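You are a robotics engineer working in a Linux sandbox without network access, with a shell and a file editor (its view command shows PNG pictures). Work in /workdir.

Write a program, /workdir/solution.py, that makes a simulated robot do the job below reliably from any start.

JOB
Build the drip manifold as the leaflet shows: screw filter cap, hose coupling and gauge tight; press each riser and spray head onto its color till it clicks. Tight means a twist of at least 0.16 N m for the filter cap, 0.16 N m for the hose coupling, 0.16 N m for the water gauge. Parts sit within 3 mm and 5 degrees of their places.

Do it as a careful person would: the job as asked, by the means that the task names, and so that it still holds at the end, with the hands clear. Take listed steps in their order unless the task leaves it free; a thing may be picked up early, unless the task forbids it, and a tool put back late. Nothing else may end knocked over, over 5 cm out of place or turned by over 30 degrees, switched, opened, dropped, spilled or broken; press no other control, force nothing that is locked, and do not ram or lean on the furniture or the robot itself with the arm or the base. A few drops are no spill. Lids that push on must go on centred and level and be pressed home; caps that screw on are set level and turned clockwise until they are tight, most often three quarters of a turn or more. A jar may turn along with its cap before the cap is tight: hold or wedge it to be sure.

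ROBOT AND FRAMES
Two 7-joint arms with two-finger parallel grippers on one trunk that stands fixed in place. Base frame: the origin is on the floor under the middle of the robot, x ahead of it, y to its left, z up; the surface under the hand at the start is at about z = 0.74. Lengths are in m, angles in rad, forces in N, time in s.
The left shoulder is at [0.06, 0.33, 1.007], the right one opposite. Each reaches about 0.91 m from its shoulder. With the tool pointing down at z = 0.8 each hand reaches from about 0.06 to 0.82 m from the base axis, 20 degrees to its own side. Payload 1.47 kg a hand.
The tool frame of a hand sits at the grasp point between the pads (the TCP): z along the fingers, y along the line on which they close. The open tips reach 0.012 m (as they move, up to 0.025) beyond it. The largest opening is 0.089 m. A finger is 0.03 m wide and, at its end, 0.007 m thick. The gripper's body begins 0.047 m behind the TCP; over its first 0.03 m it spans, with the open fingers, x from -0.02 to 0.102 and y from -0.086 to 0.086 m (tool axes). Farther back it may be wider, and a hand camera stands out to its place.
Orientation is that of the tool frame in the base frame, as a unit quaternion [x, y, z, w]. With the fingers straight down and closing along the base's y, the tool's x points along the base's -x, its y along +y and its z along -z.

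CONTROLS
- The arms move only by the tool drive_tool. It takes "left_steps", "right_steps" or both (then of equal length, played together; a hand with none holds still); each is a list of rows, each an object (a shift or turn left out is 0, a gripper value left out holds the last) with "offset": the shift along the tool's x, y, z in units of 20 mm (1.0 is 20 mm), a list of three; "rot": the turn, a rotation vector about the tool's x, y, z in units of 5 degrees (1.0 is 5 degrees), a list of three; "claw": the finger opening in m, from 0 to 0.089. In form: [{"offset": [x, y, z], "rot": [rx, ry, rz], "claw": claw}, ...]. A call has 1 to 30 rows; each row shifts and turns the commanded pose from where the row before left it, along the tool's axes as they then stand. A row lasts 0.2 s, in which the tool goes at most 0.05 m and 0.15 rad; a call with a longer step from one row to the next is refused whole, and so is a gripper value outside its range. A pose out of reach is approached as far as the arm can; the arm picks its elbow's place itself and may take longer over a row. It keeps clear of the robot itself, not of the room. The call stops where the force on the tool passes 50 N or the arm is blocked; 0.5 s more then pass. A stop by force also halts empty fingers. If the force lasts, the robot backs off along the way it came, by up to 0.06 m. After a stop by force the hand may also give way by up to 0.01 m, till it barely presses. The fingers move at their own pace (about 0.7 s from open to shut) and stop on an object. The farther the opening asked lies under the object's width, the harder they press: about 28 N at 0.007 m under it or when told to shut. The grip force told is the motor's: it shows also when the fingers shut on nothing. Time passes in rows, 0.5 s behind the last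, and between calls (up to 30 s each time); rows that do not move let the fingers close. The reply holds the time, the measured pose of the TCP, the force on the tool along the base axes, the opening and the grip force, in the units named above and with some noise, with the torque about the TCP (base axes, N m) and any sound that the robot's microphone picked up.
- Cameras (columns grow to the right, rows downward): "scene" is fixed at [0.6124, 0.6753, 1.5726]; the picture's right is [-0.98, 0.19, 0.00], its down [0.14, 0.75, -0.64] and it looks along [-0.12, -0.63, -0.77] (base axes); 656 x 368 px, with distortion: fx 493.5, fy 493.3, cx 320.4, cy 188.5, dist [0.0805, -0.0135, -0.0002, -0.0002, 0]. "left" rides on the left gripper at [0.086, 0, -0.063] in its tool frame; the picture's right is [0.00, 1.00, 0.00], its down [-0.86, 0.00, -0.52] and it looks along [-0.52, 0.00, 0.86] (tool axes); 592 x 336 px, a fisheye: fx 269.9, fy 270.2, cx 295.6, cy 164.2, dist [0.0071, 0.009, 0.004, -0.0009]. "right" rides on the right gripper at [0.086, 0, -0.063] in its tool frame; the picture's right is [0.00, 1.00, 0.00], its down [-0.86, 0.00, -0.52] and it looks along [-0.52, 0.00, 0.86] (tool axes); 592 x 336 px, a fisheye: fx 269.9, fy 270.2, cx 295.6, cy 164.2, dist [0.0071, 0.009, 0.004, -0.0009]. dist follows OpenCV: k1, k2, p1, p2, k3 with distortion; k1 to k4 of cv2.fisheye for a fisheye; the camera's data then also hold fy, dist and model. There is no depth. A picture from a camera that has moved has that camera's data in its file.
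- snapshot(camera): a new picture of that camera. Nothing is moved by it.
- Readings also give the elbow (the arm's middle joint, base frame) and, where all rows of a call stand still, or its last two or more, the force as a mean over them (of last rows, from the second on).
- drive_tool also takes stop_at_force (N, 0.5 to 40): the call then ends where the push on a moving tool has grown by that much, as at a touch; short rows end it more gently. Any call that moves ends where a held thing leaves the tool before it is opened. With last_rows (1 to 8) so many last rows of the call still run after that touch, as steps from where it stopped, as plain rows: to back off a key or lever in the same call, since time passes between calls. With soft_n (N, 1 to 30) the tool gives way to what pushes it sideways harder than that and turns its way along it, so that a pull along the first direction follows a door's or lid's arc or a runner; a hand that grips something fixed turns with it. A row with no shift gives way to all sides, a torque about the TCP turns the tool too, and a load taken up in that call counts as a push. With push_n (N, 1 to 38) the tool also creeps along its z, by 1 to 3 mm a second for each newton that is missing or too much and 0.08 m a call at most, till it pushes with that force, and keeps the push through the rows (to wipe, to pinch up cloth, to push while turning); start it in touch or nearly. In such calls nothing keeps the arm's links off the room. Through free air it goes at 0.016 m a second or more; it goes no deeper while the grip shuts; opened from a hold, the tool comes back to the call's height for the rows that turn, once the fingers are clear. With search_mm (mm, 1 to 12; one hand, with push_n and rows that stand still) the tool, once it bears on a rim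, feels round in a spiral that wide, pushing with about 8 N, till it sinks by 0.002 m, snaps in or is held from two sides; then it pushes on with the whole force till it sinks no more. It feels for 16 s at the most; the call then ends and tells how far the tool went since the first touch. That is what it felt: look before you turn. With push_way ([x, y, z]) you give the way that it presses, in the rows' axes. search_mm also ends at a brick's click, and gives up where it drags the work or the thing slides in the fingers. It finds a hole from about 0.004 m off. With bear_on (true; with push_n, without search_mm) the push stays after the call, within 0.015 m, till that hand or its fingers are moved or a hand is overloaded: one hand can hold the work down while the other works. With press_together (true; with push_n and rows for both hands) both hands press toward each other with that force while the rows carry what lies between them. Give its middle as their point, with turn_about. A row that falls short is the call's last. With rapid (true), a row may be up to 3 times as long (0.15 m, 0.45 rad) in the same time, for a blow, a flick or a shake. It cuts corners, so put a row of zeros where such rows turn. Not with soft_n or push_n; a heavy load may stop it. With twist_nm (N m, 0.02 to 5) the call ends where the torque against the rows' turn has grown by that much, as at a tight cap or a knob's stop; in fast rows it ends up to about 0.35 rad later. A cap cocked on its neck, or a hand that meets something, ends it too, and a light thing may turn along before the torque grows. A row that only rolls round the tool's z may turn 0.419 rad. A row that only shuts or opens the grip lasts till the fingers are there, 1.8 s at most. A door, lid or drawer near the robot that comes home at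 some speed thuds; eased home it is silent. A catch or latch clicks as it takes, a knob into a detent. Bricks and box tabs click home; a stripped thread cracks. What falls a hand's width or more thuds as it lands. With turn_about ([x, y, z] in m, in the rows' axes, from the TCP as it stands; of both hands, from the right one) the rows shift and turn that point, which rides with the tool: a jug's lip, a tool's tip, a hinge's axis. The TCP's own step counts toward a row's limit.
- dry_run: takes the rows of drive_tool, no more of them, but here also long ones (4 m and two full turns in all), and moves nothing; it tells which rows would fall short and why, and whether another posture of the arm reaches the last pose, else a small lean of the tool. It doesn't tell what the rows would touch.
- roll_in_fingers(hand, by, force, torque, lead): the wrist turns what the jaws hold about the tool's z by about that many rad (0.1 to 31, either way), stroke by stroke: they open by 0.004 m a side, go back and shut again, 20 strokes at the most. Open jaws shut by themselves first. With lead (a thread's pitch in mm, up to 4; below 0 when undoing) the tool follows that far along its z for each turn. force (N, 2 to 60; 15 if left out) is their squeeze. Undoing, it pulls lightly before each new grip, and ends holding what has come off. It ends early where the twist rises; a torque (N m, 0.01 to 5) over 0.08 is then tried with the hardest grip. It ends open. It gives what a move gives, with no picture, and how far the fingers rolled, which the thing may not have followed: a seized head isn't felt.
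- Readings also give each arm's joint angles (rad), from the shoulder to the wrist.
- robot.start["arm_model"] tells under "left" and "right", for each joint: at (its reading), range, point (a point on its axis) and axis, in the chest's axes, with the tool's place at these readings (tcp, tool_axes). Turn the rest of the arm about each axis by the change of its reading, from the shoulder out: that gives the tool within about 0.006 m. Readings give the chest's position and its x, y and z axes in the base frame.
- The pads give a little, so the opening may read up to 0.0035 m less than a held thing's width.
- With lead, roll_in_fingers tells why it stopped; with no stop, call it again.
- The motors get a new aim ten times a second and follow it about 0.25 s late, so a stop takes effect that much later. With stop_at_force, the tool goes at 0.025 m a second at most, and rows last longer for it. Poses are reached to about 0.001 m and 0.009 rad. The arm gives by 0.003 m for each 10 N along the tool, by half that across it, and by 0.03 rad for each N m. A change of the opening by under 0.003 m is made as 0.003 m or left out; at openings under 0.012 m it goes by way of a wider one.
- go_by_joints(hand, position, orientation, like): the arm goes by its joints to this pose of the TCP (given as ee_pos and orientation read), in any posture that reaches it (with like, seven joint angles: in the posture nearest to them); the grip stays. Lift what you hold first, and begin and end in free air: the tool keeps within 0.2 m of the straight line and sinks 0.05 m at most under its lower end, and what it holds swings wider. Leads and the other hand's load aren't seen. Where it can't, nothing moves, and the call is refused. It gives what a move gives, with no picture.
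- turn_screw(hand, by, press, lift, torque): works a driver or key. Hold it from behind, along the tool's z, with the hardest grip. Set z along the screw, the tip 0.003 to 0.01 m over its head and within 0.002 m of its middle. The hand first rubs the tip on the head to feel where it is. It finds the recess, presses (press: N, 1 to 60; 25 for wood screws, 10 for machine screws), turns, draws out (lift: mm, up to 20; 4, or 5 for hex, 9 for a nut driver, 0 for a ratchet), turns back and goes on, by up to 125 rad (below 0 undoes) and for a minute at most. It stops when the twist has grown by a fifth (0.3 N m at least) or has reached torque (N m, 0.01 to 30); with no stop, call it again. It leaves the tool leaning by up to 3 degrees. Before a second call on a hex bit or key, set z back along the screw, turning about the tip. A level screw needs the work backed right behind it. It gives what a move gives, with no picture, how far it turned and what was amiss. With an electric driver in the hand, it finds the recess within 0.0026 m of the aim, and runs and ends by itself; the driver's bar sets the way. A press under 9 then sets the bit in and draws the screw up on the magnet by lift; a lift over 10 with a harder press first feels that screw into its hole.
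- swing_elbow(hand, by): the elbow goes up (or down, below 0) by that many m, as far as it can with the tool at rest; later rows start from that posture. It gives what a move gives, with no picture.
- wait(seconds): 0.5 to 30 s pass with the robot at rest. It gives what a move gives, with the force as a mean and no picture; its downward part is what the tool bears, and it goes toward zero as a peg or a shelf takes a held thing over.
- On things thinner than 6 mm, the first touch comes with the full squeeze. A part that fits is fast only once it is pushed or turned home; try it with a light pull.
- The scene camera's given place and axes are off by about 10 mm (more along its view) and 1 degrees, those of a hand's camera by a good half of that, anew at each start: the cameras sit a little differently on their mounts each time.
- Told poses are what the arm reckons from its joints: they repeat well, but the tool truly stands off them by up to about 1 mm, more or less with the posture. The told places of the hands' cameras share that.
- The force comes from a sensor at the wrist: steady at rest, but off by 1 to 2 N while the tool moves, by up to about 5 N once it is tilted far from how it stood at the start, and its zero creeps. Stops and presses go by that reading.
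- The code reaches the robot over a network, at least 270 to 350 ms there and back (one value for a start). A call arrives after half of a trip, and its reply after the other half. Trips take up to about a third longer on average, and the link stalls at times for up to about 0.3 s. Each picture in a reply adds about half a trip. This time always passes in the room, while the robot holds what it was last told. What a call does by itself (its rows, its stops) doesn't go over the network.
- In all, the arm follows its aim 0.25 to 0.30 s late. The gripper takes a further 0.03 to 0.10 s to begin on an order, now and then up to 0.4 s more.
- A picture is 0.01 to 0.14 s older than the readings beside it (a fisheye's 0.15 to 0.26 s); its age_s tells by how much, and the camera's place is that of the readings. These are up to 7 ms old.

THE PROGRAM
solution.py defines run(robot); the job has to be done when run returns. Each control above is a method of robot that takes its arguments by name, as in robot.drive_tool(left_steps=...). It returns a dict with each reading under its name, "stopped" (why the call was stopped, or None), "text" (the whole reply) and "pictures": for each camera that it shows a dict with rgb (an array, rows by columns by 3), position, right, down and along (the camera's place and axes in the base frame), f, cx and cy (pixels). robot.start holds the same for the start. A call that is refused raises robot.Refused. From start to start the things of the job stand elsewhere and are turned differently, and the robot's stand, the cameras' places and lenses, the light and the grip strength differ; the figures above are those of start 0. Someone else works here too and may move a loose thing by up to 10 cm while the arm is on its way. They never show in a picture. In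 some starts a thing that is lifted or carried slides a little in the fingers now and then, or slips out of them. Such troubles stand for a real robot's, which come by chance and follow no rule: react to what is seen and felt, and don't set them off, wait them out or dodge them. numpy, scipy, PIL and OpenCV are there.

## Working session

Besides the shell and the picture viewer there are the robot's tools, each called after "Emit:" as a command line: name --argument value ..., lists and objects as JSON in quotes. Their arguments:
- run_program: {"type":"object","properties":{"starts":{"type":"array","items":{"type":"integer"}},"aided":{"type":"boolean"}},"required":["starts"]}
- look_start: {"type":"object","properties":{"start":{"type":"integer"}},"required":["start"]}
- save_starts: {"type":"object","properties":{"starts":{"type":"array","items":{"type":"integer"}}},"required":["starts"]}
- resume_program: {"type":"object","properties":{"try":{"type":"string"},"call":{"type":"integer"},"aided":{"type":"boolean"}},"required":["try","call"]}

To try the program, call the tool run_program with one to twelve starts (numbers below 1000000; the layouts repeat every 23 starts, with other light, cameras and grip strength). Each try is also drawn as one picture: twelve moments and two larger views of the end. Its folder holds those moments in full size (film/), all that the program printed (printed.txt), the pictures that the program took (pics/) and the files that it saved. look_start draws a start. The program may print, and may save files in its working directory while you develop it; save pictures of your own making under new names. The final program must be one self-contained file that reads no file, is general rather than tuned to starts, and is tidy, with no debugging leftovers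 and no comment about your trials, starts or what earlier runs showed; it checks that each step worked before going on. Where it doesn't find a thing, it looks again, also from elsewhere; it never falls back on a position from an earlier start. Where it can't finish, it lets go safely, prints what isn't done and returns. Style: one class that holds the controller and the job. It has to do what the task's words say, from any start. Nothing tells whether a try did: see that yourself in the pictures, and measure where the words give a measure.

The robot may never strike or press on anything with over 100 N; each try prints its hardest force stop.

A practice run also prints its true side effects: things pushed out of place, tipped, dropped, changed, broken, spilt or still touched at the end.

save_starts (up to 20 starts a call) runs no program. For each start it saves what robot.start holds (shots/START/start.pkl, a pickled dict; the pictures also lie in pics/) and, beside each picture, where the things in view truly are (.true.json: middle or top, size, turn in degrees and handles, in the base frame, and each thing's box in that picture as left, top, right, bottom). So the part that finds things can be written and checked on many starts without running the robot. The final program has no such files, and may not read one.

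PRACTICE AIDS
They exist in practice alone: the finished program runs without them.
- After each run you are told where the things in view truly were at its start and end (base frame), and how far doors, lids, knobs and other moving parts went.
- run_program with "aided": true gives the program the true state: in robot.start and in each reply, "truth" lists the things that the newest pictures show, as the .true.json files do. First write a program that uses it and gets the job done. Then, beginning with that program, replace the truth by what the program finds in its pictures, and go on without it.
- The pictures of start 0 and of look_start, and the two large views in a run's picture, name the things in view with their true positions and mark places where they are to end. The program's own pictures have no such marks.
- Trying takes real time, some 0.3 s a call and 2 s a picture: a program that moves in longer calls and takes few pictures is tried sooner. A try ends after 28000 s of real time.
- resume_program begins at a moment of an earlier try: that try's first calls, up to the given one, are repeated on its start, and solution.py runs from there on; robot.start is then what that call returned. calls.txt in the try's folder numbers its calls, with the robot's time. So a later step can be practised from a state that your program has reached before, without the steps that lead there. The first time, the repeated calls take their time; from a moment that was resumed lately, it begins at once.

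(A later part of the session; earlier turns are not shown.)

```bash
cd /workdir && cat src/f_job.py
```

```text
    # ------------------------------------------------------------ picking a part up

    def plans(self, part, maps, places):
        """For each hand: the holds, the ways to pick the part at the places, and the cost of setting it on."""
        holds, cost = holds_for(part, places[0])
        opening, seat = part.width + 11, self.over_port(part, part.seat)[None]
        for hand in HANDS:
            picks = self.grasps(hand, maps, places, holds, opening, 65, 15 if abs(places[0, 2, 2]) > 0.9 else 180)
            sets = self.grasps(hand, maps, seat, holds, part.width + 9, part.rim - part.seat + 25)
            yield Record(hand=hand, holds=holds, picks=picks, cost=picks.cost + cost, onward=sets.cost,
                         width=part.width, opening=opening)

    def makeshifts(self, part, maps):
        """Like plans, but for a part in a tight spot, with less to spare; they lead only to a better place."""
        maps = {**maps, 2: maps[0], 6: maps[2]}
        for width, holds, cost in makeshift_holds(part):
            for hand in HANDS:
                picks = self.grasps(hand, maps, part.at[None], holds, width + 7, 65, 10)
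                yield Record(hand=hand, holds=holds, picks=picks, cost=picks.cost + cost,
                             onward=np.full(picks.cost.shape, np.inf), width=width, opening=width + 7)

    def choose_pick(self, part):
        """The best way to pick the part; one that cannot go on to its port counts as a long detour."""
        for clutter in (True, False):
            maps = self.relief(part, clutter)
            for plans in (self.plans(part, maps, part.at[None]), self.makeshifts(part, maps)):
                merit, k, plan = best_of((-cost, k, plan) for plan in plans
                                         for k, cost in enumerate((plan.cost + np.minimum(plan.onward, 7))[0]))
                if np.isfinite(merit):
                    return Record(part=part, hand=plan.hand, width=plan.width, opening=plan.opening, clutter=clutter,
                                  hold=plan.holds[k], tool=plan.picks.tools[0, k], joints=plan.picks.joints[0, k],
                                  direct=plan.onward[0, k] < 7 and floor_under(part, part.at) < 30)
        part.state = 'lost'
        raise RuntimeError(f'there is no room to grasp the {part.name}')

    def sight(self, part, hand):
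        """Look at the part from close by; the picture, if the part lay as expected."""
        picture, expected, others = self.snapshot(hand), part.at, self.things(part)
        score, at = confirm(part, expected, picture, others)
        unmoved = length(middle_of(part, at) - middle_of(part, expected)) < 7 and at[:3, 2] @ expected[:3, 2] > 0.96
        if score < (FAINT if unmoved else FOUND):
            read_paints(picture, moved(self.assembly(), self.manifold) + self.fixtures)
            part.state = 'lost'
            if self.spot(part, [picture], SURE):
                self.review([picture])
            raise RuntimeError(f'the {part.name} is not where it was')
        part.at = at
        return picture if unmoved else None

    def take_hold(self, way):
        """Shut the fingers, and draw back unless they find the width that is due."""
        self.grip(way.hand, 0)
        if not -3 < self.opening(way.hand) - way.width < 3.5:
            self.grip(way.hand, way.opening)
            self.lift(way.hand, 50)
            raise RuntimeError(f'the fingers missed the {way.part.name}')

    def pick(self, part):
        """Come down on the part, looking twice on the way, and lift it; or hold off if it has been moved."""
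        way = self.choose_pick(part)
        hand, grasp = way.hand, inverse(part.at) @ way.tool
        self.make_way_for(hand)
        self.travel(hand, self.relief(clutter=way.clutter), raised(way.tool, 65), way.joints, way.opening)
        for height in (24, 0):
            picture = self.sight(part, hand)
            if picture is None:
                return self.lift(hand, 0 if height else 40)
            if self.move(hand, raised(part.at @ grasp, height), picture.tool, step=10, stop_at_force=5):
                self.lift(hand, 50)
                raise RuntimeError(f'the fingers met something beside the {part.name}')
        self.take_hold(way)
        way.hold, way.opening = inverse(self.snapshot(hand).tool) @ part.at, way.width + 6
        self.held, part.state, part.known = way, 'held', True
        self.lift(hand, 30)

    def check_hold(self, picture):
        """Follow the part if it has slid.

        The camera sees that well only across its line of sight, so both ways that look alike are tried.
        """
        part, hold = self.held.part, self.held.hold
        sight = unit(middle_of(part, hold) - place_of(CAMERA))
        across, ends = np.cross(Y, sight), np.outer((0, part.top), Z)
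        ways = np.array([3 * across, Y, 0.3 * sight])
        score, seen = refit_hold(part, hold, picture, ways)
        for by in (-8, 8, 14):
            other_score, other = refit_hold(part, pose(by * Z) @ hold, picture, ways)
            if other_score > max(score + 0.15, FOUND):
                score, seen = other_score, other
        shift = (middle_of(part, seen) - middle_of(part, hold)) * (score > 0.3)
        if score > 0.3 and np.abs((apply(seen, ends) - apply(hold, ends)) @ across).max() > 1.3:
            slide = shift @ across
            sideways, deeper = (refit_hold(part, pose(way * slide / (way @ across)) @ hold, picture,
                                           np.array([way, Y, 0.5 * sight])) for way in (X, Z))
            self.held.hold = deeper[1] if deeper[0] > sideways[0] + 0.05 * (slide < 0) else sideways[1]
        else:
            self.held.hold = pose(shift * Y) @ hold

    def choose_place(self, maps):
        """Where to put the held part so that it can be taken to its port; the hand's pose and joints there."""
        held, part = self.held, self.held.part
        spots = pose(free_places(self.table, maps, 0.5 * part.top + 32, self.on_bench(part.port, -130, 0)))
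        rests = [rest for rest in part.rests if floor_under(part, rest) < 1 and rest[2, 2] > -0.9]
        if part.at[2, 2] < -0.9:
            rests.append(resting(part.piece, 108))
        groups, options = [part.at[None]], []
        if len(spots):
            groups += [(spots[:, None] @ spins_of(rest, 30)).reshape(-1, 4, 4) for rest in rests]
        for places in groups:
            puts = [self.grasps(held.hand, maps, raised(places, drop), held.hold[None], held.opening, 60, 10)
                    for drop in (2, 9)]
            if any(np.isfinite(put.cost).any() for put in puts):
                onward = np.min([(plan.cost + plan.onward).min(1) for plan in self.plans(part, maps, places)], 0)
                for put, extra in zip(puts, (0, 10)):
                    cost = put.cost[:, 0] + np.minimum(onward, 30) + extra + 20 * (places is groups[0])
                    options += zip(-cost, places, put.tools[:, 0], put.joints[:, 0])
        if not options:
            raise RuntimeError(f'there is no room to put the {part.name} down')
        return best_of(options)[1:]

    def put_down(self):
        """Put the held part on the table, to take it in a better hold."""
        maps, hand = self.relief(), self.held.hand
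        place, tool, joints = self.choose_place(maps)
        self.travel(hand, maps, raised(tool, 60), joints)
        self.move(hand, raised(tool, 10))
        self.move(hand, raised(tool, -10), step=3, stop_at_force=3)
        self.release('loose', place, 60)

    def empty(self, hand, part):
        """Open the hand just above a free place, in case the part is caught in it."""
        maps = self.relief()
        spots = free_places(self.table, maps, 90, self.on_bench(0, -110, 0))
        way = self.grasps(hand, maps, pose(spots + 30 * Z), POINTING_DOWN[None], OPEN, 60)
        if not np.isfinite(way.cost).any():
            raise RuntimeError(f'there is no room to empty the {hand} hand')
        k = way.cost.argmin()
        self.make_way_for(hand)
        self.travel(hand, maps, raised(way.tools[k, 0], 60), way.joints[k, 0])
        self.move(hand, way.tools[k, 0], step=5, stop_at_force=3)
        self.grip(hand, OPEN)
        self.lift(hand, 60)
        part.at = pose(spots[k])

    def find_again(self, part):
        """Find a lost part; one that slipped may also have lodged between the fingers."""
        hand, self.fumbled = self.fumbled, None
        if hand:
            self.lift(hand, 40)
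            if self.opening(hand) < 2 and self.look_for(part):
                return
            self.empty(hand, part)
        if not self.look_for(part):
            raise RuntimeError(f'the {part.name} is nowhere to be seen')

    def release(self, state, at, rise):
        held, self.held = self.held, None
        held.part.state, held.part.at = state, at
        self.grip(held.hand, held.opening)
        self.lift(held.hand, rise)

    # ------------------------------------------------------------ setting a part on its port

    def foot(self):
        return place_of(self.tool(self.held.hand) @ self.held.hold)

    def set_on(self, part):
        """Carry the held part over its port, aim by the camera, lower it into its seat and let go."""
        held, hand = self.held, self.held.hand
        maps, rise = self.relief(), part.rim - part.seat + 25
        way = self.grasps(hand, maps, self.over_port(part, part.seat)[None], held.hold[None], held.opening, rise)
        if not held.direct or not np.isfinite(way.cost[0, 0]):
            return self.put_down()
        self.travel(hand, maps, raised(way.tools[0, 0], rise), way.joints[0, 0])
        for offset in np.vstack([0 * X, 1.7 * about(Z, np.array([0, 180, 60, 240, 120, 300]))[:, :3, 0]]):
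            for height in (5, 3.5) if not offset.any() else (4,):
                picture = self.snapshot(hand)
                self.check_hold(picture)
                if not self.check_manifold(picture):
                    return
                place = place_of(self.over_port(part, part.rim + height)) + offset
                goal = stood_on(picture.tool @ held.hold, place) @ inverse(held.hold)
                if gap(goal, picture.tool)[1] > 8:
                    return
                touched = self.move(hand, goal, picture.tool, step=8, stop_at_force=4)
                if touched:
                    break
            if not touched and self.sink(part):
                part.turned = 0.0
                return self.release('set', self.over_port(part, max(self.foot()[2], part.home)), 55)
            self.lift(hand, max(part.rim - self.foot()[2], 0) + 20)
        self.lift(hand, 20)
        held.direct = False
        if part.piece is CAP:
            # Its two ends look alike, so it is likely the wrong way round.
            held.hold, part.at = np.array([held.hold, part.at]) @ pose(part.top * Z, np.pi * X)
        raise RuntimeError(f'the {part.name} does not go onto its port')

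    def sink(self, part):
        """Push the held part into its seat, harder once it has entered; tell whether it went in."""
        hand = self.held.hand
        bias, self.clicked = self.force(hand)[2], False
        self.push_down(hand, 5, bias)
        for force, entered in part.pushes:
            if not self.clicked and part.home + 3 < self.foot()[2] < part.rim + entered:
                self.push_down(hand, force, bias)
        return self.foot()[2] < part.taken

    def inspect(self, part, hand):
        """Make sure from above that the part stands on its port."""
        picture = self.snapshot(hand)
        if not self.check_manifold(picture):
            raise RuntimeError('the manifold has moved')
        score, at = settle(part, part.at, [picture], self.things(part), (4, 2, 2), 2.0)
        if score < 0.3 or length(place_of(at) - place_of(part.at)) > 6:
            part.state = 'lost'
            raise RuntimeError(f'the {part.name} is not on its port')
        return picture

    # ------------------------------------------------------------ making a part fast

    def press(self, part):
        """Press the part home with the shut fingertips."""
        maps, tip = self.relief(part), fingertip(0)
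        angles = grid(np.arange(0, 360, 15), (0, -16, 16, -28, 28))
        tools = about(Z, angles[:, 0]) @ POINTING_DOWN @ about(X, angles[:, 1])
        corners = tip * Z - 6 * np.sign(tools[:, 2, 1].round(3))[:, None] * Y
        tools = tools @ pose(-corners)

        def over_top(foot):
            return pose(place_of(self.over_port(part, foot + part.top))) @ tools

        options = []
        for hand in HANDS:
            joints, cost = self.choices(hand, maps, over_top(part.home), 0, 45)
            cost += np.abs(angles[:, 1]) / 16 + (gap(self.tool(hand), part.at)[0] > 200)
            options.append((cost.min(), hand, cost.argmin(), joints[cost.argmin()]))
        cost, hand, k, joints = min(options, key=lambda option: option[0])
        if not np.isfinite(cost):
            raise RuntimeError(f'there is no room to press the {part.name}')
        self.make_way_for(hand)
        self.travel(hand, self.relief(), over_top(part.home + 45)[k], joints, 40)
        picture = self.inspect(part, hand)
        self.grip(hand, 0)
        idle = self.force(hand)
        self.move(hand, over_top(part.at[2, 3] + 3)[k], picture.tool, step=10, stop_at_force=4)
        level = over_top(part.home + 3)[k, 2, 3]
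        depth = self.bear_down(hand, idle, level)
        if self.clicked and self.tool(hand)[2, 3] < level:
            part.state = 'done'
        self.lift(hand, 35 + depth)
        if part.state != 'done':
            raise RuntimeError(f'the {part.name} has not clicked')

    def bear_down(self, hand, idle, level):
        """Press in small steps till it has clicked below the level; tell how far the hand's aim went down.

        The arm bends under the load, so its aim is steered against any sideways drift or force.
        """
        start, aim, load = self.tool(hand), np.zeros(3), 0
        while load < 42 and aim[2] > -50 and not (self.clicked and self.tool(hand)[2, 3] < level):
            step = 3 if load < 28 else 1.5
            stray = place_of(self.tool(hand) - start) - 0.25 * (self.force(hand) - idle) * (load > 2)
            aside = (aim - 0.8 * stray) * (1 + step / max(-aim[2], 9) * (load > 2))
            last, aim = aim, np.append(aside[:2], aim[2] - step)
            if self.drive(hand, rows_along(pose([last, aim]) @ start) + [{}]):
                break
            load = (self.force(hand) - idle)[2]
        return -aim[2]

    def choose_stroke(self, part):
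        """The hand, hold, first pose and angle of the longest easy clockwise stroke round the part."""
        maps, options = self.relief(part), []
        spins = about(Z, -np.arange(0, 720, 10))
        for hand in HANDS:
            for slant in (0, -15, 15, -30, 30):
                hold = turning_hold(part, slant)
                tools = self.over_port(part, part.home) @ spins @ inverse(hold)
                joints, cost = self.choices(hand, maps, tools[:36], part.width + 9, part.seat - part.home + 25)
                joints, fine = np.tile(joints, (2, 1)), np.tile((cost < 5) & (np.abs(joints[:, 6]) < 2.7), 2)
                links = fine[:-1] & fine[1:] & (np.abs(np.diff(joints[:, 6])) < 0.6)
                runs = [np.append(links[first:first + 30], False).argmin() for first in range(36)]
                first = np.argmax(runs)
                options.append((runs[first] - abs(slant) / 8, runs[first], Record(
                    part=part, hand=hand, width=part.width, opening=part.width + 9, hold=hold, direct=True,
                    spin=spins[first], joints=joints[first], angle=np.radians(10 * runs[first]))))
        _, steps, stroke = max(options, key=lambda option: option[0] + 100 * (option[1] >= 4))
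        if steps < 4:
            raise RuntimeError(f'there is no room to turn the {part.name}')
        return stroke

    def turn(self, stroke, angle, **options):
        """Turn the hand clockwise round the part's axis; tell how far it went and if it was stopped."""
        count = int(abs(angle) / (0.3 if stroke.hold[2, 2] < -0.999 else 0.14)) + 1
        before = self.tool(stroke.hand)
        move = stroke.hold @ pose(turn=-angle / count * Z) @ inverse(stroke.hold)
        stopped = self.drive(stroke.hand, rows_along(np.array([np.eye(4), move])) * count, **options)
        went = -turn_of(self.tool(stroke.hand) @ inverse(before))[2]
        return (went + 0.3) % TURN - 0.3 if stopped else angle, stopped

    def wind(self, part, stroke, resisting):
        """One stroke with the part gripped, in small steps once it resists; the angle, and if it still resists."""
        hand, went = stroke.hand, 0.0
        self.lift(hand, -part.pitch * stroke.angle / TURN)
        if not resisting:
            went, resisting = self.turn(stroke, stroke.angle, twist_nm=0.08)
        while resisting and went < stroke.angle and self.twist(hand) - stroke.idle < TIGHT + 0.03:
            went += self.turn(stroke, 0.06)[0]
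            resisting = self.twist(hand) - stroke.idle > 0.04 or went < 0.3
        return went, resisting

    def screw(self, part):
        """Turn the part down stroke by stroke till it is tight; take it off again if it jams or never takes."""
        stroke = self.choose_stroke(part)
        hand = stroke.hand

        def first_pose(foot):
            return self.over_port(part, foot) @ stroke.spin @ inverse(stroke.hold)

        self.make_way_for(hand)
        self.travel(hand, self.relief(), first_pose(part.seat + 25), stroke.joints, stroke.opening)
        picture = self.inspect(part, hand)
        if self.move(hand, first_pose(part.at[2, 3]), picture.tool, step=10, stop_at_force=5):
            self.lift(hand, 30)
            raise RuntimeError(f'the fingers met something beside the {part.name}')
        resisting = False
        while True:
            stroke.idle = self.twist(hand)
            self.take_hold(stroke)
            went, resisting = self.wind(part, stroke, resisting)
            part.turned += went
            part.at = self.over_port(part, max(part.seat - part.pitch * part.turned / TURN, part.home))
            twist = self.twist(hand)
            self.grip(hand, stroke.opening)
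            tight = twist - self.twist(hand) > TIGHT
            if tight or part.turned > 7 * TURN:
                break
            self.turn(stroke, -went)
            self.move(hand, first_pose(part.at[2, 3]))
        if not tight or part.at[2, 3] > part.home + 3:
            self.take_off(part, stroke, went)
            raise RuntimeError(f'the {part.name} does not run down its thread')
        part.state = 'done'
        self.lift(hand, 45)

    def take_off(self, part, stroke, angle):
        """Turn the part back and lift it off its port, unless the thread holds it."""
        self.take_hold(stroke)
        self.turn(stroke, -angle)
        part.turned -= angle
        self.held, part.state = stroke, 'held'
        if self.move(stroke.hand, raised(self.tool(stroke.hand), 25), step=2, stop_at_force=3):
            self.release('set', part.at, 45)

    # ------------------------------------------------------------ the job

    def advance(self, part):
        """Do the next step for the part."""
        if part.state == 'lost':
            self.find_again(part)
        elif part.state == 'loose':
            self.pick(part)
        elif part.state == 'held':
            self.set_on(part)
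        elif part.pitch:
            self.screw(part)
        elif part.seat > part.home:
            self.press(part)
        else:
            self.inspect(part, min(HANDS, key=lambda hand: gap(self.tool(hand), part.at)[0]))
            part.state = 'done'

    def attempt(self, step, *arguments):
        """Try a step; tell whether it went through."""
        try:
            step(*arguments)
        except (RuntimeError, ValueError, self.robot.Refused) as setback:
            print(f'Setback: {setback}.')
            return False
        return True

    def fit(self, part):
        """Work on the part till it is fast, or for as long as there is hope; tell whether it is fast."""
        patience = 45
        while part.state != 'done' and patience > 0:
            patience -= 1 if self.attempt(self.advance, part) else 4
        return part.state == 'done'

    def let_go(self):
        """Lower the held part onto whatever is under it, and open the fingers."""
        self.move(self.held.hand, raised(self.tool(self.held.hand), -400), step=5, stop_at_force=3)
        self.release('lost', None, 80)

    def build(self):
        """Fit the parts in their order as far as that goes, get the hands clear and tell how it stands."""
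        if self.attempt(self.survey):
            all(self.fit(part) for part in self.parts)
        for step in (self.put_down, self.let_go):
            if self.held:
                self.attempt(step)
        for hand in HANDS if self.manifold is not None else ():
            self.attempt(self.park, hand)
        left = [part.name for part in self.parts if part.state != 'done']
        print('Not done: ' + ', '.join(left) + '.' if left else 'The manifold is built.')


def run(robot):
    Assembler(robot).build()
```

```bash
cd /workdir && cat src/c_vision.py src/d_finding.py
```

```text
# ---------------------------------------------------------------- pictures and colours

WOOD = np.array([1.2, 1.0, 0.76])
# Mean and spread of warmth, of greenness and of lightness; how greenness goes with warmth.
PAINTS = {
    'unknown': (0, 60, 0, 40, 0.5, 3, 0),
    'wood': (14, 1.8, 0.6, 0.7, 1.05, 0.28, -0.05),
    'pale wood': (11, 2.5, 0.8, 1, 1.42, 0.08, 0),
    'board': (21, 3, -1.5, 0.9, 0.8, 0.3, 0),
    'orange': (33, 9, -5.7, 1.3, 1.05, 0.22, -0.21),
    'red': (37, 8, -17, 2, 0.65, 0.35, -0.39),
    'brass': (32, 8, 4.2, 2.3, 0.55, 0.45, 0),
    'yellow': (32, 8, 9.2, 1.8, 1.05, 0.3, 0.11),
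    'green': (-1, 4.5, 17, 5, 0.5, 0.4, -0.4),
    'blue': (-25, 9, -5.3, 1.3, 0.65, 0.38, 0.07),
    'black': (4, 8, -0.3, 1, -0.05, 0.45, 0),
    'slate': (0, 3.5, 0, 0.8, 0.3, 0.4, 0),
    'grey': (-0.5, 3, 0, 0.7, 0.8, 0.35, 0),
    'dial': (-3, 3, 0, 0.8, 1.1, 0.45, 0),
    'white': (-0.5, 2, 0.1, 0.6, 1.5, 0.17, 0),
}
# Paints that light and shadow turn into each other.
BLENDS = {'dark': ('black', 'slate'), 'gold': ('yellow', 'brass'), 'rust': ('orange', 'red'),
          'bright': ('dial', 'white'), 'steel': ('slate', 'grey', 'dial', 'white')}
PAINT_NUMBER = {name: k for k, name in enumerate([*PAINTS, *BLENDS])}
PAINT_TABLE = np.array(list(PAINTS.values()), np.float32).T


def paint_fits(colours):
    """For each evened colour, how well it passes for each paint, from 0 to 1."""
    red, green, blue = np.moveaxis(colours, -1, 0)[..., None]
    total = red + green + blue + 0.25
    warmth = 100 * (red - blue) / total - PAINT_TABLE[0]
    greenness = 100 * (green - (red + blue) / 2) / total - PAINT_TABLE[2] - PAINT_TABLE[6] * warmth
    lightness = np.log(total + 0.05) - PAINT_TABLE[4]
    spreads = PAINT_TABLE[1:6:2]
    off = (warmth / spreads[0]) ** 2 + (greenness / spreads[1]) ** 2 + (lightness / spreads[2]) ** 2
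    likely = np.exp(-6 * np.log1p(off / 9)) / spreads.prod(0)
    fits = np.minimum(3 * likely / likely.max(-1, keepdims=True), 1)
    fits[..., 0] = 0
    blends = [fits[..., [PAINT_NUMBER[name] for name in blend]].max(-1, keepdims=True) for blend in BLENDS.values()]
    return np.concatenate([fits, *blends], -1)


def picture_from(data, hand, opening):
    """A picture with its lens, the told pose of its camera, and gains that even out the light."""
    rgb = np.ascontiguousarray(data['rgb'])
    pixels = rgb[::4, ::4].reshape(-1, 3).astype(float)
    ratios = pixels / (pixels[:, 1:2] + 1)
    wood = pixels[(np.abs(ratios - WOOD) < 0.12).all(1) & (pixels[:, 1] > 70) & (pixels[:, 0] < 252)]
    if len(wood) < 100:
        wood = 180 * WOOD[None]
    gains = WOOD / np.median(wood / wood[:, 1:2], 0) / np.percentile(wood[:, 1], 60)
    turn = Rotation.from_matrix(np.transpose([data['right'], data['down'], data['along']]))
    told = pose(1000 * (data['position'] - TABLE), turn.as_rotvec())
    tool = told @ inverse(CAMERA)
    return Record(rgb=rgb, gains=gains.astype(np.float32), hand=hand, told=told, camera=told, tool=tool,
                  fingers=moved(finger_shape(opening), tool), bend=[float(k) for k in data['dist']],
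                  focal=np.array([data['f'], data['fy']]), middle=np.array([data['cx'], data['cy']]))


def bending(picture, angle):
    square, (a, b, c, d) = angle * angle, picture.bend
    return 1 + square * (a + square * (b + square * (c + square * d)))


def project(picture, points):
    """Where points, given in the camera's axes, fall in a fisheye picture."""
    off = np.hypot(points[..., 0], points[..., 1]) + 1e-9
    angle = np.minimum(np.arctan2(off, points[..., 2]), 1.5)
    return points[..., :2] * (angle * bending(picture, angle) / off)[..., None] * picture.focal + picture.middle


def rays_through(picture, pixels):
    """The directions, in the camera's axes, that these pixels look along."""
    flat = (pixels - picture.middle) / picture.focal
    angle = bent = length(flat)
    for _ in range(3):
        angle = bent / bending(picture, angle)
    return np.concatenate([unit(flat) * np.sin(angle)[..., None], np.cos(angle)[..., None]], -1)


def in_view(picture, pixels, border=2):
    size = np.array(picture.rgb.shape[1::-1])
    inside = ((pixels > border) & (pixels < size - 1 - border)).all(-1)
    return inside & (length(pixels - picture.middle) < 295 - border)


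def colours_at(picture, pixels):
    """The evened colours at a two-dimensional array of pixel positions."""
    return cv2.remap(picture.rgb, pixels.astype(np.float32), None, cv2.INTER_LINEAR) * picture.gains


def finger_shape(opening):
    """Boxes that cover the fingers, to tell what they hide."""
    inner, tip, shape = opening / 2, fingertip(opening), []
    for at in about(Z, (0, 180)):
        shape += [box((-16, inner + 0.7, tip - 12), (16, inner + 9, tip + 1.5), at=at),
                  box((-16, inner + 0.7, tip - 45), (16, inner + 17, tip - 8), at=at),
                  box((-17, inner - 8, -80), (17, inner + 40, tip - 38), at=at)]
    return shape


# ---------------------------------------------------------------- matching shapes with pictures

def hits_on(piece, start, ways):
    """How far rays go, in the piece's own axes, till they meet each of its faces."""
    if piece.profile is None:
        walls = (piece.bounds[:, None] - start) / ways
        near, far = walls.min(0).max(1), walls.max(0).min(1)
        return np.where((near < far) & (near > 0), near, np.inf)[:, None]
    (low, radius), (rise, swell) = piece.profile[:-1].T, (piece.profile[1:] - piece.profile[:-1]).T
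    rise = np.where(rise == 0, 0.02, rise)
    width, growth = radius + swell / rise * (start[2] - low), swell / rise * ways[:, 2:]
    a = ways[:, :1] ** 2 + ways[:, 1:2] ** 2 - growth ** 2
    b = ways[:, :2] @ start[:2, None] - width * growth
    square = b ** 2 - a * (start[:2] @ start[:2] - width ** 2)
    root = np.sqrt(np.maximum(square, 0))
    both = np.array([-b - root, -b + root]) / a
    share = (start[2] + both * ways[:, 2:] - low) / rise
    return np.where((square > 0) & (share >= 0) & (share <= 1) & (both > 0), both, np.inf).min(0)


def cast(shape, eye, ways):
    """For rays from the eye, the distance to the nearest face of the shape, and its paint."""
    nearest, paint = np.full(len(ways), np.inf), np.zeros(len(ways), int)
    middles = np.array([piece.pose[:3] @ piece.middle for piece in shape]) - eye
    room = length(middles) ** 2 - np.array([piece.size for piece in shape]) ** 2
    passing = middles @ ways.T > np.where(room > 0, np.sqrt(np.abs(room)), -np.inf)[:, None]
    for k in np.flatnonzero(passing.any(1)):
        piece, rays = shape[k], np.flatnonzero(passing[k])
        turn = piece.pose[:3, :3]
        hits = hits_on(piece, (eye - place_of(piece.pose)) @ turn, ways[rays] @ turn + 1e-12)
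        distance, faces = hits.min(1), np.array([PAINT_NUMBER[name] for name in piece.paints])[hits.argmin(1)]
        closer = distance < nearest[rays]
        nearest[rays[closer]], paint[rays[closer]] = distance[closer], faces[closer]
    return nearest, paint


def free_sight(picture, ways, in_the_way):
    """How far the camera sees along these directions of its own, past the fingers and other things."""
    return cast([*picture.fingers, *in_the_way], place_of(picture.camera), ways @ picture.camera[:3, :3].T)[0]


def edges_of(piece, eye):
    """Points and directions along every line of the piece that may show as an edge."""
    if piece.profile is None:
        corners = grid(*piece.bounds.T)
        lines = [(corners[k], corners[k + bit]) for k in range(8) for bit in (1, 2, 4) if not k & bit]
        points, ways, spacing = [], [], 12
    else:
        x, y, height = apply(inverse(piece.pose), eye[None])[0]
        facing, away = np.arctan2(y, x), np.hypot(x, y) + 1e-9
        lines, points, ways, spacing = [], [], [], 2.5
        for level, radius in piece.profile[piece.profile[:, 1] > 0]:
            angles = np.linspace(0, 2 * np.pi, int(min(2.4 * radius + 4, 44)), endpoint=False)
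            out = np.stack([np.cos(angles), np.sin(angles), 0 * angles], 1)
            points.append(radius * out + level * Z)
            ways.append(out[:, [1, 0, 2]] * (-1, 1, 0))
        for (low, radius), (high, top) in zip(piece.profile, piece.profile[1:]):
            cosine = (radius + (top - radius) / (high - low + 1e-9) * (height - low)) / away
            if high > low and abs(cosine) < 1:
                for angle in facing + np.arccos(cosine) * np.array([-1, 1]):
                    out = np.array([np.cos(angle), np.sin(angle), 0])
                    lines.append((radius * out + low * Z, top * out + high * Z))
    for begin, end in lines:
        count = int(min(length(end - begin) / spacing + 0.5, 20))
        points.append(begin + (np.arange(count)[:, None] + 0.5) / max(count, 1) * (end - begin))
        ways.append(np.repeat([end - begin], count, 0))
    return apply(piece.pose, np.vstack(points)), np.vstack(ways) @ piece.pose[:3, :3].T


def outline(shape, seen_at, picture, in_the_way=(), border=6):
    """The edges between paints that a shape shows when it stands at this pose before the camera."""
    eye = place_of(inverse(seen_at))
    points, ways = map(np.vstack, zip(*(edges_of(piece, eye) for piece in shape)))
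    pixels = project(picture, apply(seen_at, points))
    keep = in_view(picture, pixels, border)
    points, ways, pixels = points[keep], ways[keep], pixels[keep]
    aside = 0.3 * unit(np.cross(ways, points - eye))
    depths, paints = (np.reshape(answer, (2, -1)) for answer in cast(
        shape, eye, unit(np.vstack([points - aside, points + aside]) - eye)))
    distance = length(points - eye)
    keep = (paints[0] != paints[1]) & (np.abs(depths.min(0) - distance) < 4)
    keep[keep] = free_sight(picture, unit(apply(seen_at, points[keep])), in_the_way) > distance[keep]
    points, pixels, paints = points[keep], pixels[keep], paints[:, keep]
    along = unit(project(picture, apply(seen_at, points + 0.3 * unit(ways[keep]))) - pixels)
    normals = along[:, ::-1] * (1, -1)
    beside = project(picture, apply(seen_at, points + aside[keep])) - pixels
    normals *= np.sign((normals * beside).sum(1))[:, None]
    change = np.subtract(*np.eye(len(PAINT_NUMBER))[paints[::-1]]) / np.maximum((paints > 0).sum(0), 1)[:, None]
    return Record(points=points, pixels=pixels, normals=normals, change=change)


def search_edges(picture, edges, reach):
    """How far along its normal each edge is found, and how well the colours there bear it out."""
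    steps = np.arange(-2 * reach - 3, 2 * reach + 4) / 2
    colours = colours_at(picture, edges.pixels[:, None] + steps[:, None] * edges.normals[:, None])
    side = np.einsum('nms,ns->nm', paint_fits(colours), edges.change)
    support = np.maximum(side[:, 6:] - side[:, :-6], 0)
    slope = length(colours[:, 2:] - colours[:, :-2])
    best = (support * slope[:, 2:-2] * np.exp(-(steps[3:-3] / reach) ** 2)).argmax(1)
    rows = np.arange(len(best))
    before, peak, after = (slope[rows, best + k] for k in (1, 2, 3))
    fine = np.clip((after - before) / np.maximum(2 * peak - before - after, 1e-3) / 4, -0.5, 0.5)
    return steps[best + 3] + fine, support[rows, best]


def align(shape, pictures, seen_at, spread, reaches=(4, 2, 2), in_the_way=()):
    """Fit numbers, expected within the spread round zero, so that the shape matches the pictures.

    seen_at(numbers, picture) is the shape's pose before that picture's camera. Returns the numbers
    and a score from 0 to 1: the share of the shape's edges that the pictures show in place.
    """
    spread = np.asarray(spread, float)
    numbers, score = np.zeros(len(spread)), 0.0
    for reach in reaches:
        effects, misses, weights = [], [], []
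        for picture in pictures:
            poses = seen_at(numbers + np.vstack([0 * spread, 0.01 * np.diag(spread)]), picture)
            edges = outline(shape, poses[0], picture, in_the_way, reach + 2)
            if len(edges.points) >= 8:
                shifts = project(picture, apply(poses[1:], edges.points)) - edges.pixels
                effects.append(100 * (shifts * edges.normals).sum(2).T)
                miss, weight = search_edges(picture, edges, reach)
                misses.append(miss)
                weights.append(weight)
        if not effects:
            return numbers, 0.0
        effect, miss, weight = map(np.concatenate, (effects, misses, weights))
        left = miss
        for scale in np.geomspace(reach, max(reach / 5, 0.5), 5):
            trust = effect.T * weight / (1 + (left / scale) ** 2)
            step = np.linalg.solve(trust @ effect + np.eye(len(spread)), trust @ miss - numbers / spread)
            left = miss - effect @ step
        numbers = numbers + step * spread
        score = (weight * np.exp(-(left / 1.5) ** 2)).sum() / (len(weight) + 5)
    return numbers, score


def patch(piece, at, picture, in_the_way):
    """For pixels round the piece: their colours, the paints due there, which hit it and which are hidden."""
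    seen_at = inverse(picture.camera) @ at
    corners = project(picture, apply(seen_at, convex_bits(piece).reshape(-1, 3)))
    low, high = corners.min(0), corners.max(0)
    border, step = 0.25 * (high - low).min(), max(1, np.sqrt(np.prod(high - low) / 700))
    pixels = grid(*(np.arange(a - border, b + border, step) for a, b in zip(low, high)))
    pixels = np.vstack([pixels[in_view(picture, pixels)], picture.middle])
    ways = rays_through(picture, pixels)
    distance, paints = cast(moved([piece], seen_at), np.zeros(3), ways)
    hidden = free_sight(picture, ways, in_the_way) < distance
    return colours_at(picture, pixels[None])[0], paints, np.isfinite(distance), hidden


def likeness(piece, paint, at, pictures, in_the_way=()):
    """From 0 to 1, how well the piece at this pose covers the patch of its paint in the pictures."""
    shared, either = 0.0, 5.0
    for picture in pictures:
        colours, paints, hit, hidden = patch(piece, at, picture, in_the_way)
        fits = paint_fits(colours)
        shared += fits[np.arange(len(paints)), paints][~hidden].sum()
        either += (np.where(hit, paints > 0, fits[:, PAINT_NUMBER[paint]])[~hidden].sum()
                   + 0.25 * (paints[hidden] > 0).sum())
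    return shared / either


def shade_match(piece, at, pictures, in_the_way=()):
    """From -1 to 1, how well the dark places in the pictures go with the piece's dark faces."""
    pairs = [np.zeros((2, 1))]
    for picture in pictures:
        colours, paints, hit, hidden = patch(piece, at, picture, in_the_way)
        pair = np.array([paints != PAINT_NUMBER['dark'], np.log(colours.sum(1) + 0.1)])[:, hit & ~hidden]
        if pair.size:
            pairs.append(pair - pair.mean(1, keepdims=True))
    due, seen = np.hstack(pairs)
    return due @ seen / np.sqrt((due @ due + 1) * (seen @ seen + 1e-3))


# ---------------------------------------------------------------- finding things on the table

SPOT = 2 * CELL
SPOTS = grid(*(corner + SPOT * np.arange(size // 2) for corner, size in zip(MAP_CORNER, MAP_SIZE)), (0,))
SPOTS = SPOTS.reshape(MAP_SIZE[0] // 2, MAP_SIZE[1] // 2, 3)


def best_of(scored):
    return max(scored, key=lambda entry: entry[0])


def read_paints(picture, in_the_way=()):
    """Note at half size how the picture fits each paint, and how far its view is free."""
    pixels = np.dstack(np.meshgrid(*(np.arange(0, size, 2) for size in picture.rgb.shape[1::-1])))
    ways = rays_through(picture, pixels[::2, ::2])
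    depth = np.minimum(free_sight(picture, ways.reshape(-1, 3), in_the_way), 9000).reshape(ways.shape[:2])
    depth = cv2.resize(cv2.erode(np.float32(depth), None), pixels.shape[1::-1], interpolation=cv2.INTER_NEAREST)
    picture.depth = depth * in_view(picture, pixels)
    fits = paint_fits(picture.rgb[::2, ::2] * picture.gains)
    picture.fits = np.ascontiguousarray(np.moveaxis(np.uint8(255 * fits), -1, 0))


def sightings(picture, level, paint):
    """For the spots of a level plane: how well each shows the paint, and how well it is seen."""
    points = np.float32(apply(inverse(picture.camera), SPOTS + level * Z))
    pixels, distance = np.float32(project(picture, points) / 2), length(points)
    seen = cv2.remap(picture.depth, pixels, None, cv2.INTER_NEAREST) > distance
    fit = cv2.remap(picture.fits[PAINT_NUMBER[paint]], pixels, None, cv2.INTER_LINEAR) / 255
    return fit * seen, seen * np.minimum(300 / distance, 1) ** 2


def votes(pictures, level, paint):
    """How well the pictures agree that the paint lies at each spot of a level plane."""
    total, weight = 0, 0.2
    for picture in pictures:
        fit, seen = sightings(picture, level, paint)
        total, weight = total + fit * seen, weight + seen
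    return total / weight


def blurred(values, by):
    return cv2.GaussianBlur(np.float32(values), None, by / SPOT)


def best_match(marks, yaws):
    """The pose on the table at which marks, each a map and a place on the thing, add up highest."""
    found = []
    for turned in about(Z, yaws):
        match = sum(np.roll(values, np.rint(-turned[:2, :2] @ place / SPOT).astype(int), (0, 1))
                    for values, place in marks)
        found.append((match.max(), pose(SPOTS.reshape(-1, 3)[match.argmax()]) @ turned))
    return best_of(found)[1]


def rough_manifold(pictures):
    """The manifold by its coloured tags and rings."""
    marks = [(blurred(votes(pictures, level, colour), 5), (x, y))
             for colour, x in SOCKETS.items() for level, y in ((18, -32), (60, 0))]
    board = blurred(votes(pictures, 18, 'board'), 5) / 4
    marks += [(board, place) for place in grid((-160, -50, 60, 160), (32,))]
    return best_match(marks, np.arange(0, 360, 3))


def calibrate(pictures, manifold):
    """The score and pose of the manifold, fitted together with the way each camera sits on its hand."""
    def placed(numbers):
        return manifold @ pose(numbers[..., :3], numbers[..., 3:4] * Z)

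    def mount(numbers, hand):
        own = numbers[..., 4 + 6 * HANDS.index(hand):]
        return pose(own[..., :3], own[..., 3:6])

    numbers, score = align(
        MANIFOLD, pictures, lambda n, picture: inverse(picture.camera @ mount(n, picture.hand)) @ placed(n),
        [8, 8, 0.1, 0.04] + 2 * [3, 3, 4, 0.008, 0.008, 0.008], (9, 5, 3, 2, 2))
    return score, placed(numbers), {hand: mount(numbers, hand) for hand in HANDS}


def leaflets(pictures, manifold):
    """The shapes of the sheets of paper that lean back behind the line of the manifold."""
    bare = sum(fit * (seen > 0.2) for fit, seen in (sightings(p, 0, 'wood') for p in pictures)) > 0.8
    spots = apply(inverse(manifold), SPOTS)
    paper = ~bare & (blurred(votes(pictures, 0, 'white'), 6) > 0.25) & (np.abs(spots[..., 1] - 95) < 50)
    paper = cv2.morphologyEx(np.uint8(paper), cv2.MORPH_OPEN, np.ones((3, 3))) > 0
    count, labels = cv2.connectedComponents(cv2.dilate(np.uint8(paper), np.ones((9, 9))))
    shape = []
    for sheet in (spots[paper & (labels == k)] for k in range(1, count)):
        (left, front, _), right = np.percentile(sheet, 0.5, axis=0) - SPOT, sheet[:, 0].max() + SPOT
        before = (left < spots[..., 0]) & (spots[..., 0] < right) & (np.abs(spots[..., 1] - front + 60) < 60)
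        if len(sheet) * SPOT ** 2 > 3000 and bare[before].mean() > 0.15:
            at = manifold @ pose(front * Y)
            shape += [box((left, 0, 0), (right, 3, 300), at=at @ about(X, -27)),
                      box((left, 135, 0), (right, 200, 268), at=at)]
    return shape


def refit(shape, at, pictures, in_the_way, turn=0.03):
    """The score and pose of a shape that stands on the table near this pose."""
    def placed(numbers):
        return at @ pose(numbers[..., :3], numbers[..., 3:] * Z)

    numbers, score = align(shape, pictures, lambda n, picture: inverse(picture.camera) @ placed(n),
                           (4, 4, 0.03, turn), (8, 4, 2, 2), in_the_way)
    return score, placed(numbers)


def blocks(pictures, parts, in_the_way):
    """The shapes of the gauge's block, a pale square with a hole, and of the one that holds the risers."""
    pale = votes(pictures, 17, 'pale wood')
    marks = [(pale, place[::way]) for place in grid((-18, -8, 8, 18), (-18, 18)) for way in (1, -1)]
    marks += [(-pale, place[::way]) for place in grid((-12, 12), (-33, 33)) for way in (1, -1)]
    square = best_match(marks + [(-4 * pale, (0, 0))], np.arange(0, 90, 10))
    near = nearest_views(pictures, place_of(square) + 20 * Z, in_the_way)
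    shape = moved([GAUGE_BLOCK], best_of(refit([GAUGE_BLOCK], square @ about(Z, yaw), near, in_the_way, 0.2)
                                         for yaw in (0, 30, 60))[1])
    feet = [place_of(part.at) * (1, 1, 0) for part in parts
            if part.at is not None and 'riser' in part.name and part.at[2, 2] > 0.9]
    if len(feet) > 1:
        apart, one, other = best_of((length(other - one), one, other) for one in feet for other in feet)
        row = pose(one, np.arctan2(*(other - one)[1::-1]) * Z)
        shape.append(box((-24, -24, 0), (apart + 24, 24, 19), at=row))
    return shape


def grown(mask, by):
    """The mask of spots with a border of this width added, or taken off if it is below 0."""
    disc = cv2.getStructuringElement(cv2.MORPH_ELLIPSE, (2 * int(abs(by) / SPOT) + 1,) * 2)
    return (cv2.dilate if by > 0 else cv2.erode)(np.uint8(mask), disc) > 0


def table_and_clutter(pictures, known):
    """Where the table is, and a height map of the things on it that are not known."""
    bare = cv2.medianBlur(np.uint8(votes(pictures, 0, 'wood') > 0.3), 3)
    _, labels, figures, _ = cv2.connectedComponentsWithStats(1 - bare)
    small = (figures[:, cv2.CC_STAT_AREA] * SPOT ** 2 < 30000)[labels] & (bare == 0)
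    explained = grown(heights_of(known)[::2, ::2] > 0, 20)
    _, labels, figures, _ = cv2.connectedComponentsWithStats(np.uint8(grown((bare > 0) | small | explained, -16)))
    table = grown(labels == 1 + figures[1:, cv2.CC_STAT_AREA].argmax(), 24) & ((bare > 0) | small)
    return table, np.kron(np.int16(55) * (small & ~explained), np.ones((2, 2), np.int16))


def free_places(table, maps, room, near):
    """Some places on the table, close to a point, that have this much room round them."""
    free = cv2.distanceTransform(np.uint8(table & (maps[0][::2, ::2] == 0)), cv2.DIST_L2, 5) * SPOT
    cost = np.where(free > 0.6 * room, length(SPOTS - near) + 15 * np.maximum(room - free, 0), np.inf)
    places = []
    while len(places) < 7 and np.isfinite(cost.min()):
        places.append(SPOTS.reshape(-1, 3)[cost.argmin()])
        cost[length(SPOTS - places[-1]) < 60] = np.inf
    return np.reshape(places, (-1, 3))


def sees(picture, place, in_the_way):
    point = apply(inverse(picture.camera), place[None])
    return (in_view(picture, project(picture, point), 12)
            & (free_sight(picture, unit(point), in_the_way) > length(point)))[0]


def nearest_views(pictures, place, in_the_way):
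    """The three pictures that show the place from closest by."""
    showing = [picture for picture in pictures if sees(picture, place, in_the_way)]
    return sorted(showing, key=lambda picture: length(place_of(picture.camera) - place))[:3]


def settle(part, at, pictures, in_the_way, reaches=(5, 3, 2), spread=4.0):
    """Shift and turn the part on the table till it matches the pictures; its score and pose."""
    middle = apply(at, part.spot * Z[None])[0]
    close = any(length(place_of(picture.camera) - middle) < 200 for picture in pictures)
    piece = part.piece if close else part.from_afar

    def placed(numbers):
        return pose(middle + numbers[..., :3], numbers[..., 3:] * Z) @ pose(-middle) @ at

    numbers, score = align([piece], pictures, lambda n, picture: inverse(picture.camera) @ placed(n),
                           (spread, spread, 1e-3, 0.4), reaches, in_the_way)
    at = placed(numbers)
    score = np.sqrt(score * likeness(piece, part.paint, at, pictures, in_the_way))
    if part.shading:
        score *= 0.88 + 0.25 * shade_match(part.shading, at, pictures, in_the_way)
    stands_oddly = abs(at[2, 2]) > 0.9 and abs(part.rests[0][2, 2]) < 0.9
    return score * (0.88 if stands_oddly else 1), at


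def spins_of(rest, step=45):
    """The rest turned all ways round that look different."""
    return about(Z, np.arange(0, 360, step if abs(rest[2, 2]) < 0.9 else 360)) @ rest


def best_rest(part, score, at, pictures, in_the_way):
    """The given score and pose, unless the part matches better another way round in the same place."""
    if len(part.rests) > 2:
        under = pose(middle_of(part, at) * (1, 1, 0) + floor_under(part, at) * Z)
        other = best_of(settle(part, turned, pictures, in_the_way, (6, 3, 2))
                        for rest in part.rests for turned in under @ spins_of(rest))
        if other[0] > score + 0.02:
            return other
    return score, at


def confirm(part, at, picture, in_the_way):
    """The best score and pose of the part near this pose."""
    return best_rest(part, *settle(part, at, [picture], in_the_way, (10, 5, 3, 2)), [picture], in_the_way)


def search(part, pictures, in_the_way, allowed, floor=0):
    """The best score and pose of the part on this floor, among the allowed spots where its paint shows."""
    found = []
    for rest, (paint, mark, radius) in zip(raised(part.rests, floor), part.marks):
        across, _, level = apply(rest, mark * Z[None])[0]
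        shown = votes(pictures, level, paint)
        peaks = (blurred(shown, 0.5 * radius) - 0.8 * blurred(shown, 1.5 * radius)) * allowed
        tops = np.flatnonzero((peaks == cv2.dilate(peaks, np.ones((7, 7)))) & (peaks > max(0.08, 0.4 * peaks.max())))
        for top in sorted(tops, key=lambda k: -peaks.flat[k])[:5]:
            spot = SPOTS.reshape(-1, 3)[top]
            near = nearest_views(pictures, spot + level * Z, in_the_way)
            tries = [settle(part, at, near[:1], in_the_way, (5, 3))
                     for at in pose(spot) @ spins_of(pose(-across * X) @ rest)]
            for score, at in sorted(tries, key=lambda entry: -entry[0])[:3]:
                if score > 0.2:
                    score, at = settle(part, at, near, in_the_way, (3, 2, 2))
                    found.append((score * (1 if part.known or paint == part.paint else 0.6), at, near))
    found = [entry for entry in found if allowed[tuple(k // 2 for k in cells_of(middle_of(part, entry[1])))]]
    score, at, near = best_of([(0.0, None, []), *found])
    return best_rest(part, score, at, near, in_the_way) if near else (score, at)


def on_port(part, port, pictures, in_the_way):
    """The best score and pose of the part if it has stayed on its port, where a spray head may have tipped."""
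    near = nearest_views(pictures, place_of(port) + (part.rim + 12) * Z, in_the_way)
    poses = [raised(port, part.seat), raised(port, part.home)]
    if 'head' in part.name:
        yaws, tilts = grid(np.arange(0, 360, 45), (28, 46)).T
        poses += list(raised(port, part.rim) @ about(Z, yaws) @ about(Y, tilts))
    return best_of([(0.0, None), *(settle(part, at, near, in_the_way, (4, 2, 2), 1.0) for at in poses if near)])


def refit_hold(part, hold, picture, ways):
    """The score and hold of the part between the fingers, which may have turned a little and gone about these ways."""
    middle = apply(hold, np.mean(part.span) * Z[None])[0]

    def held(numbers):
        return pose(middle + numbers[..., 1:] @ ways, numbers[..., :1] * Y) @ pose(-middle) @ hold

    numbers, score = align([part.piece], [picture], lambda n, _: inverse(picture.camera) @ picture.tool @ held(n),
                           (0.015, 1, 1, 1), (8, 4, 2, 2))
    hold = held(numbers)
    return np.sqrt(score * likeness(part.piece, part.paint, picture.tool @ hold, [picture])), hold
```

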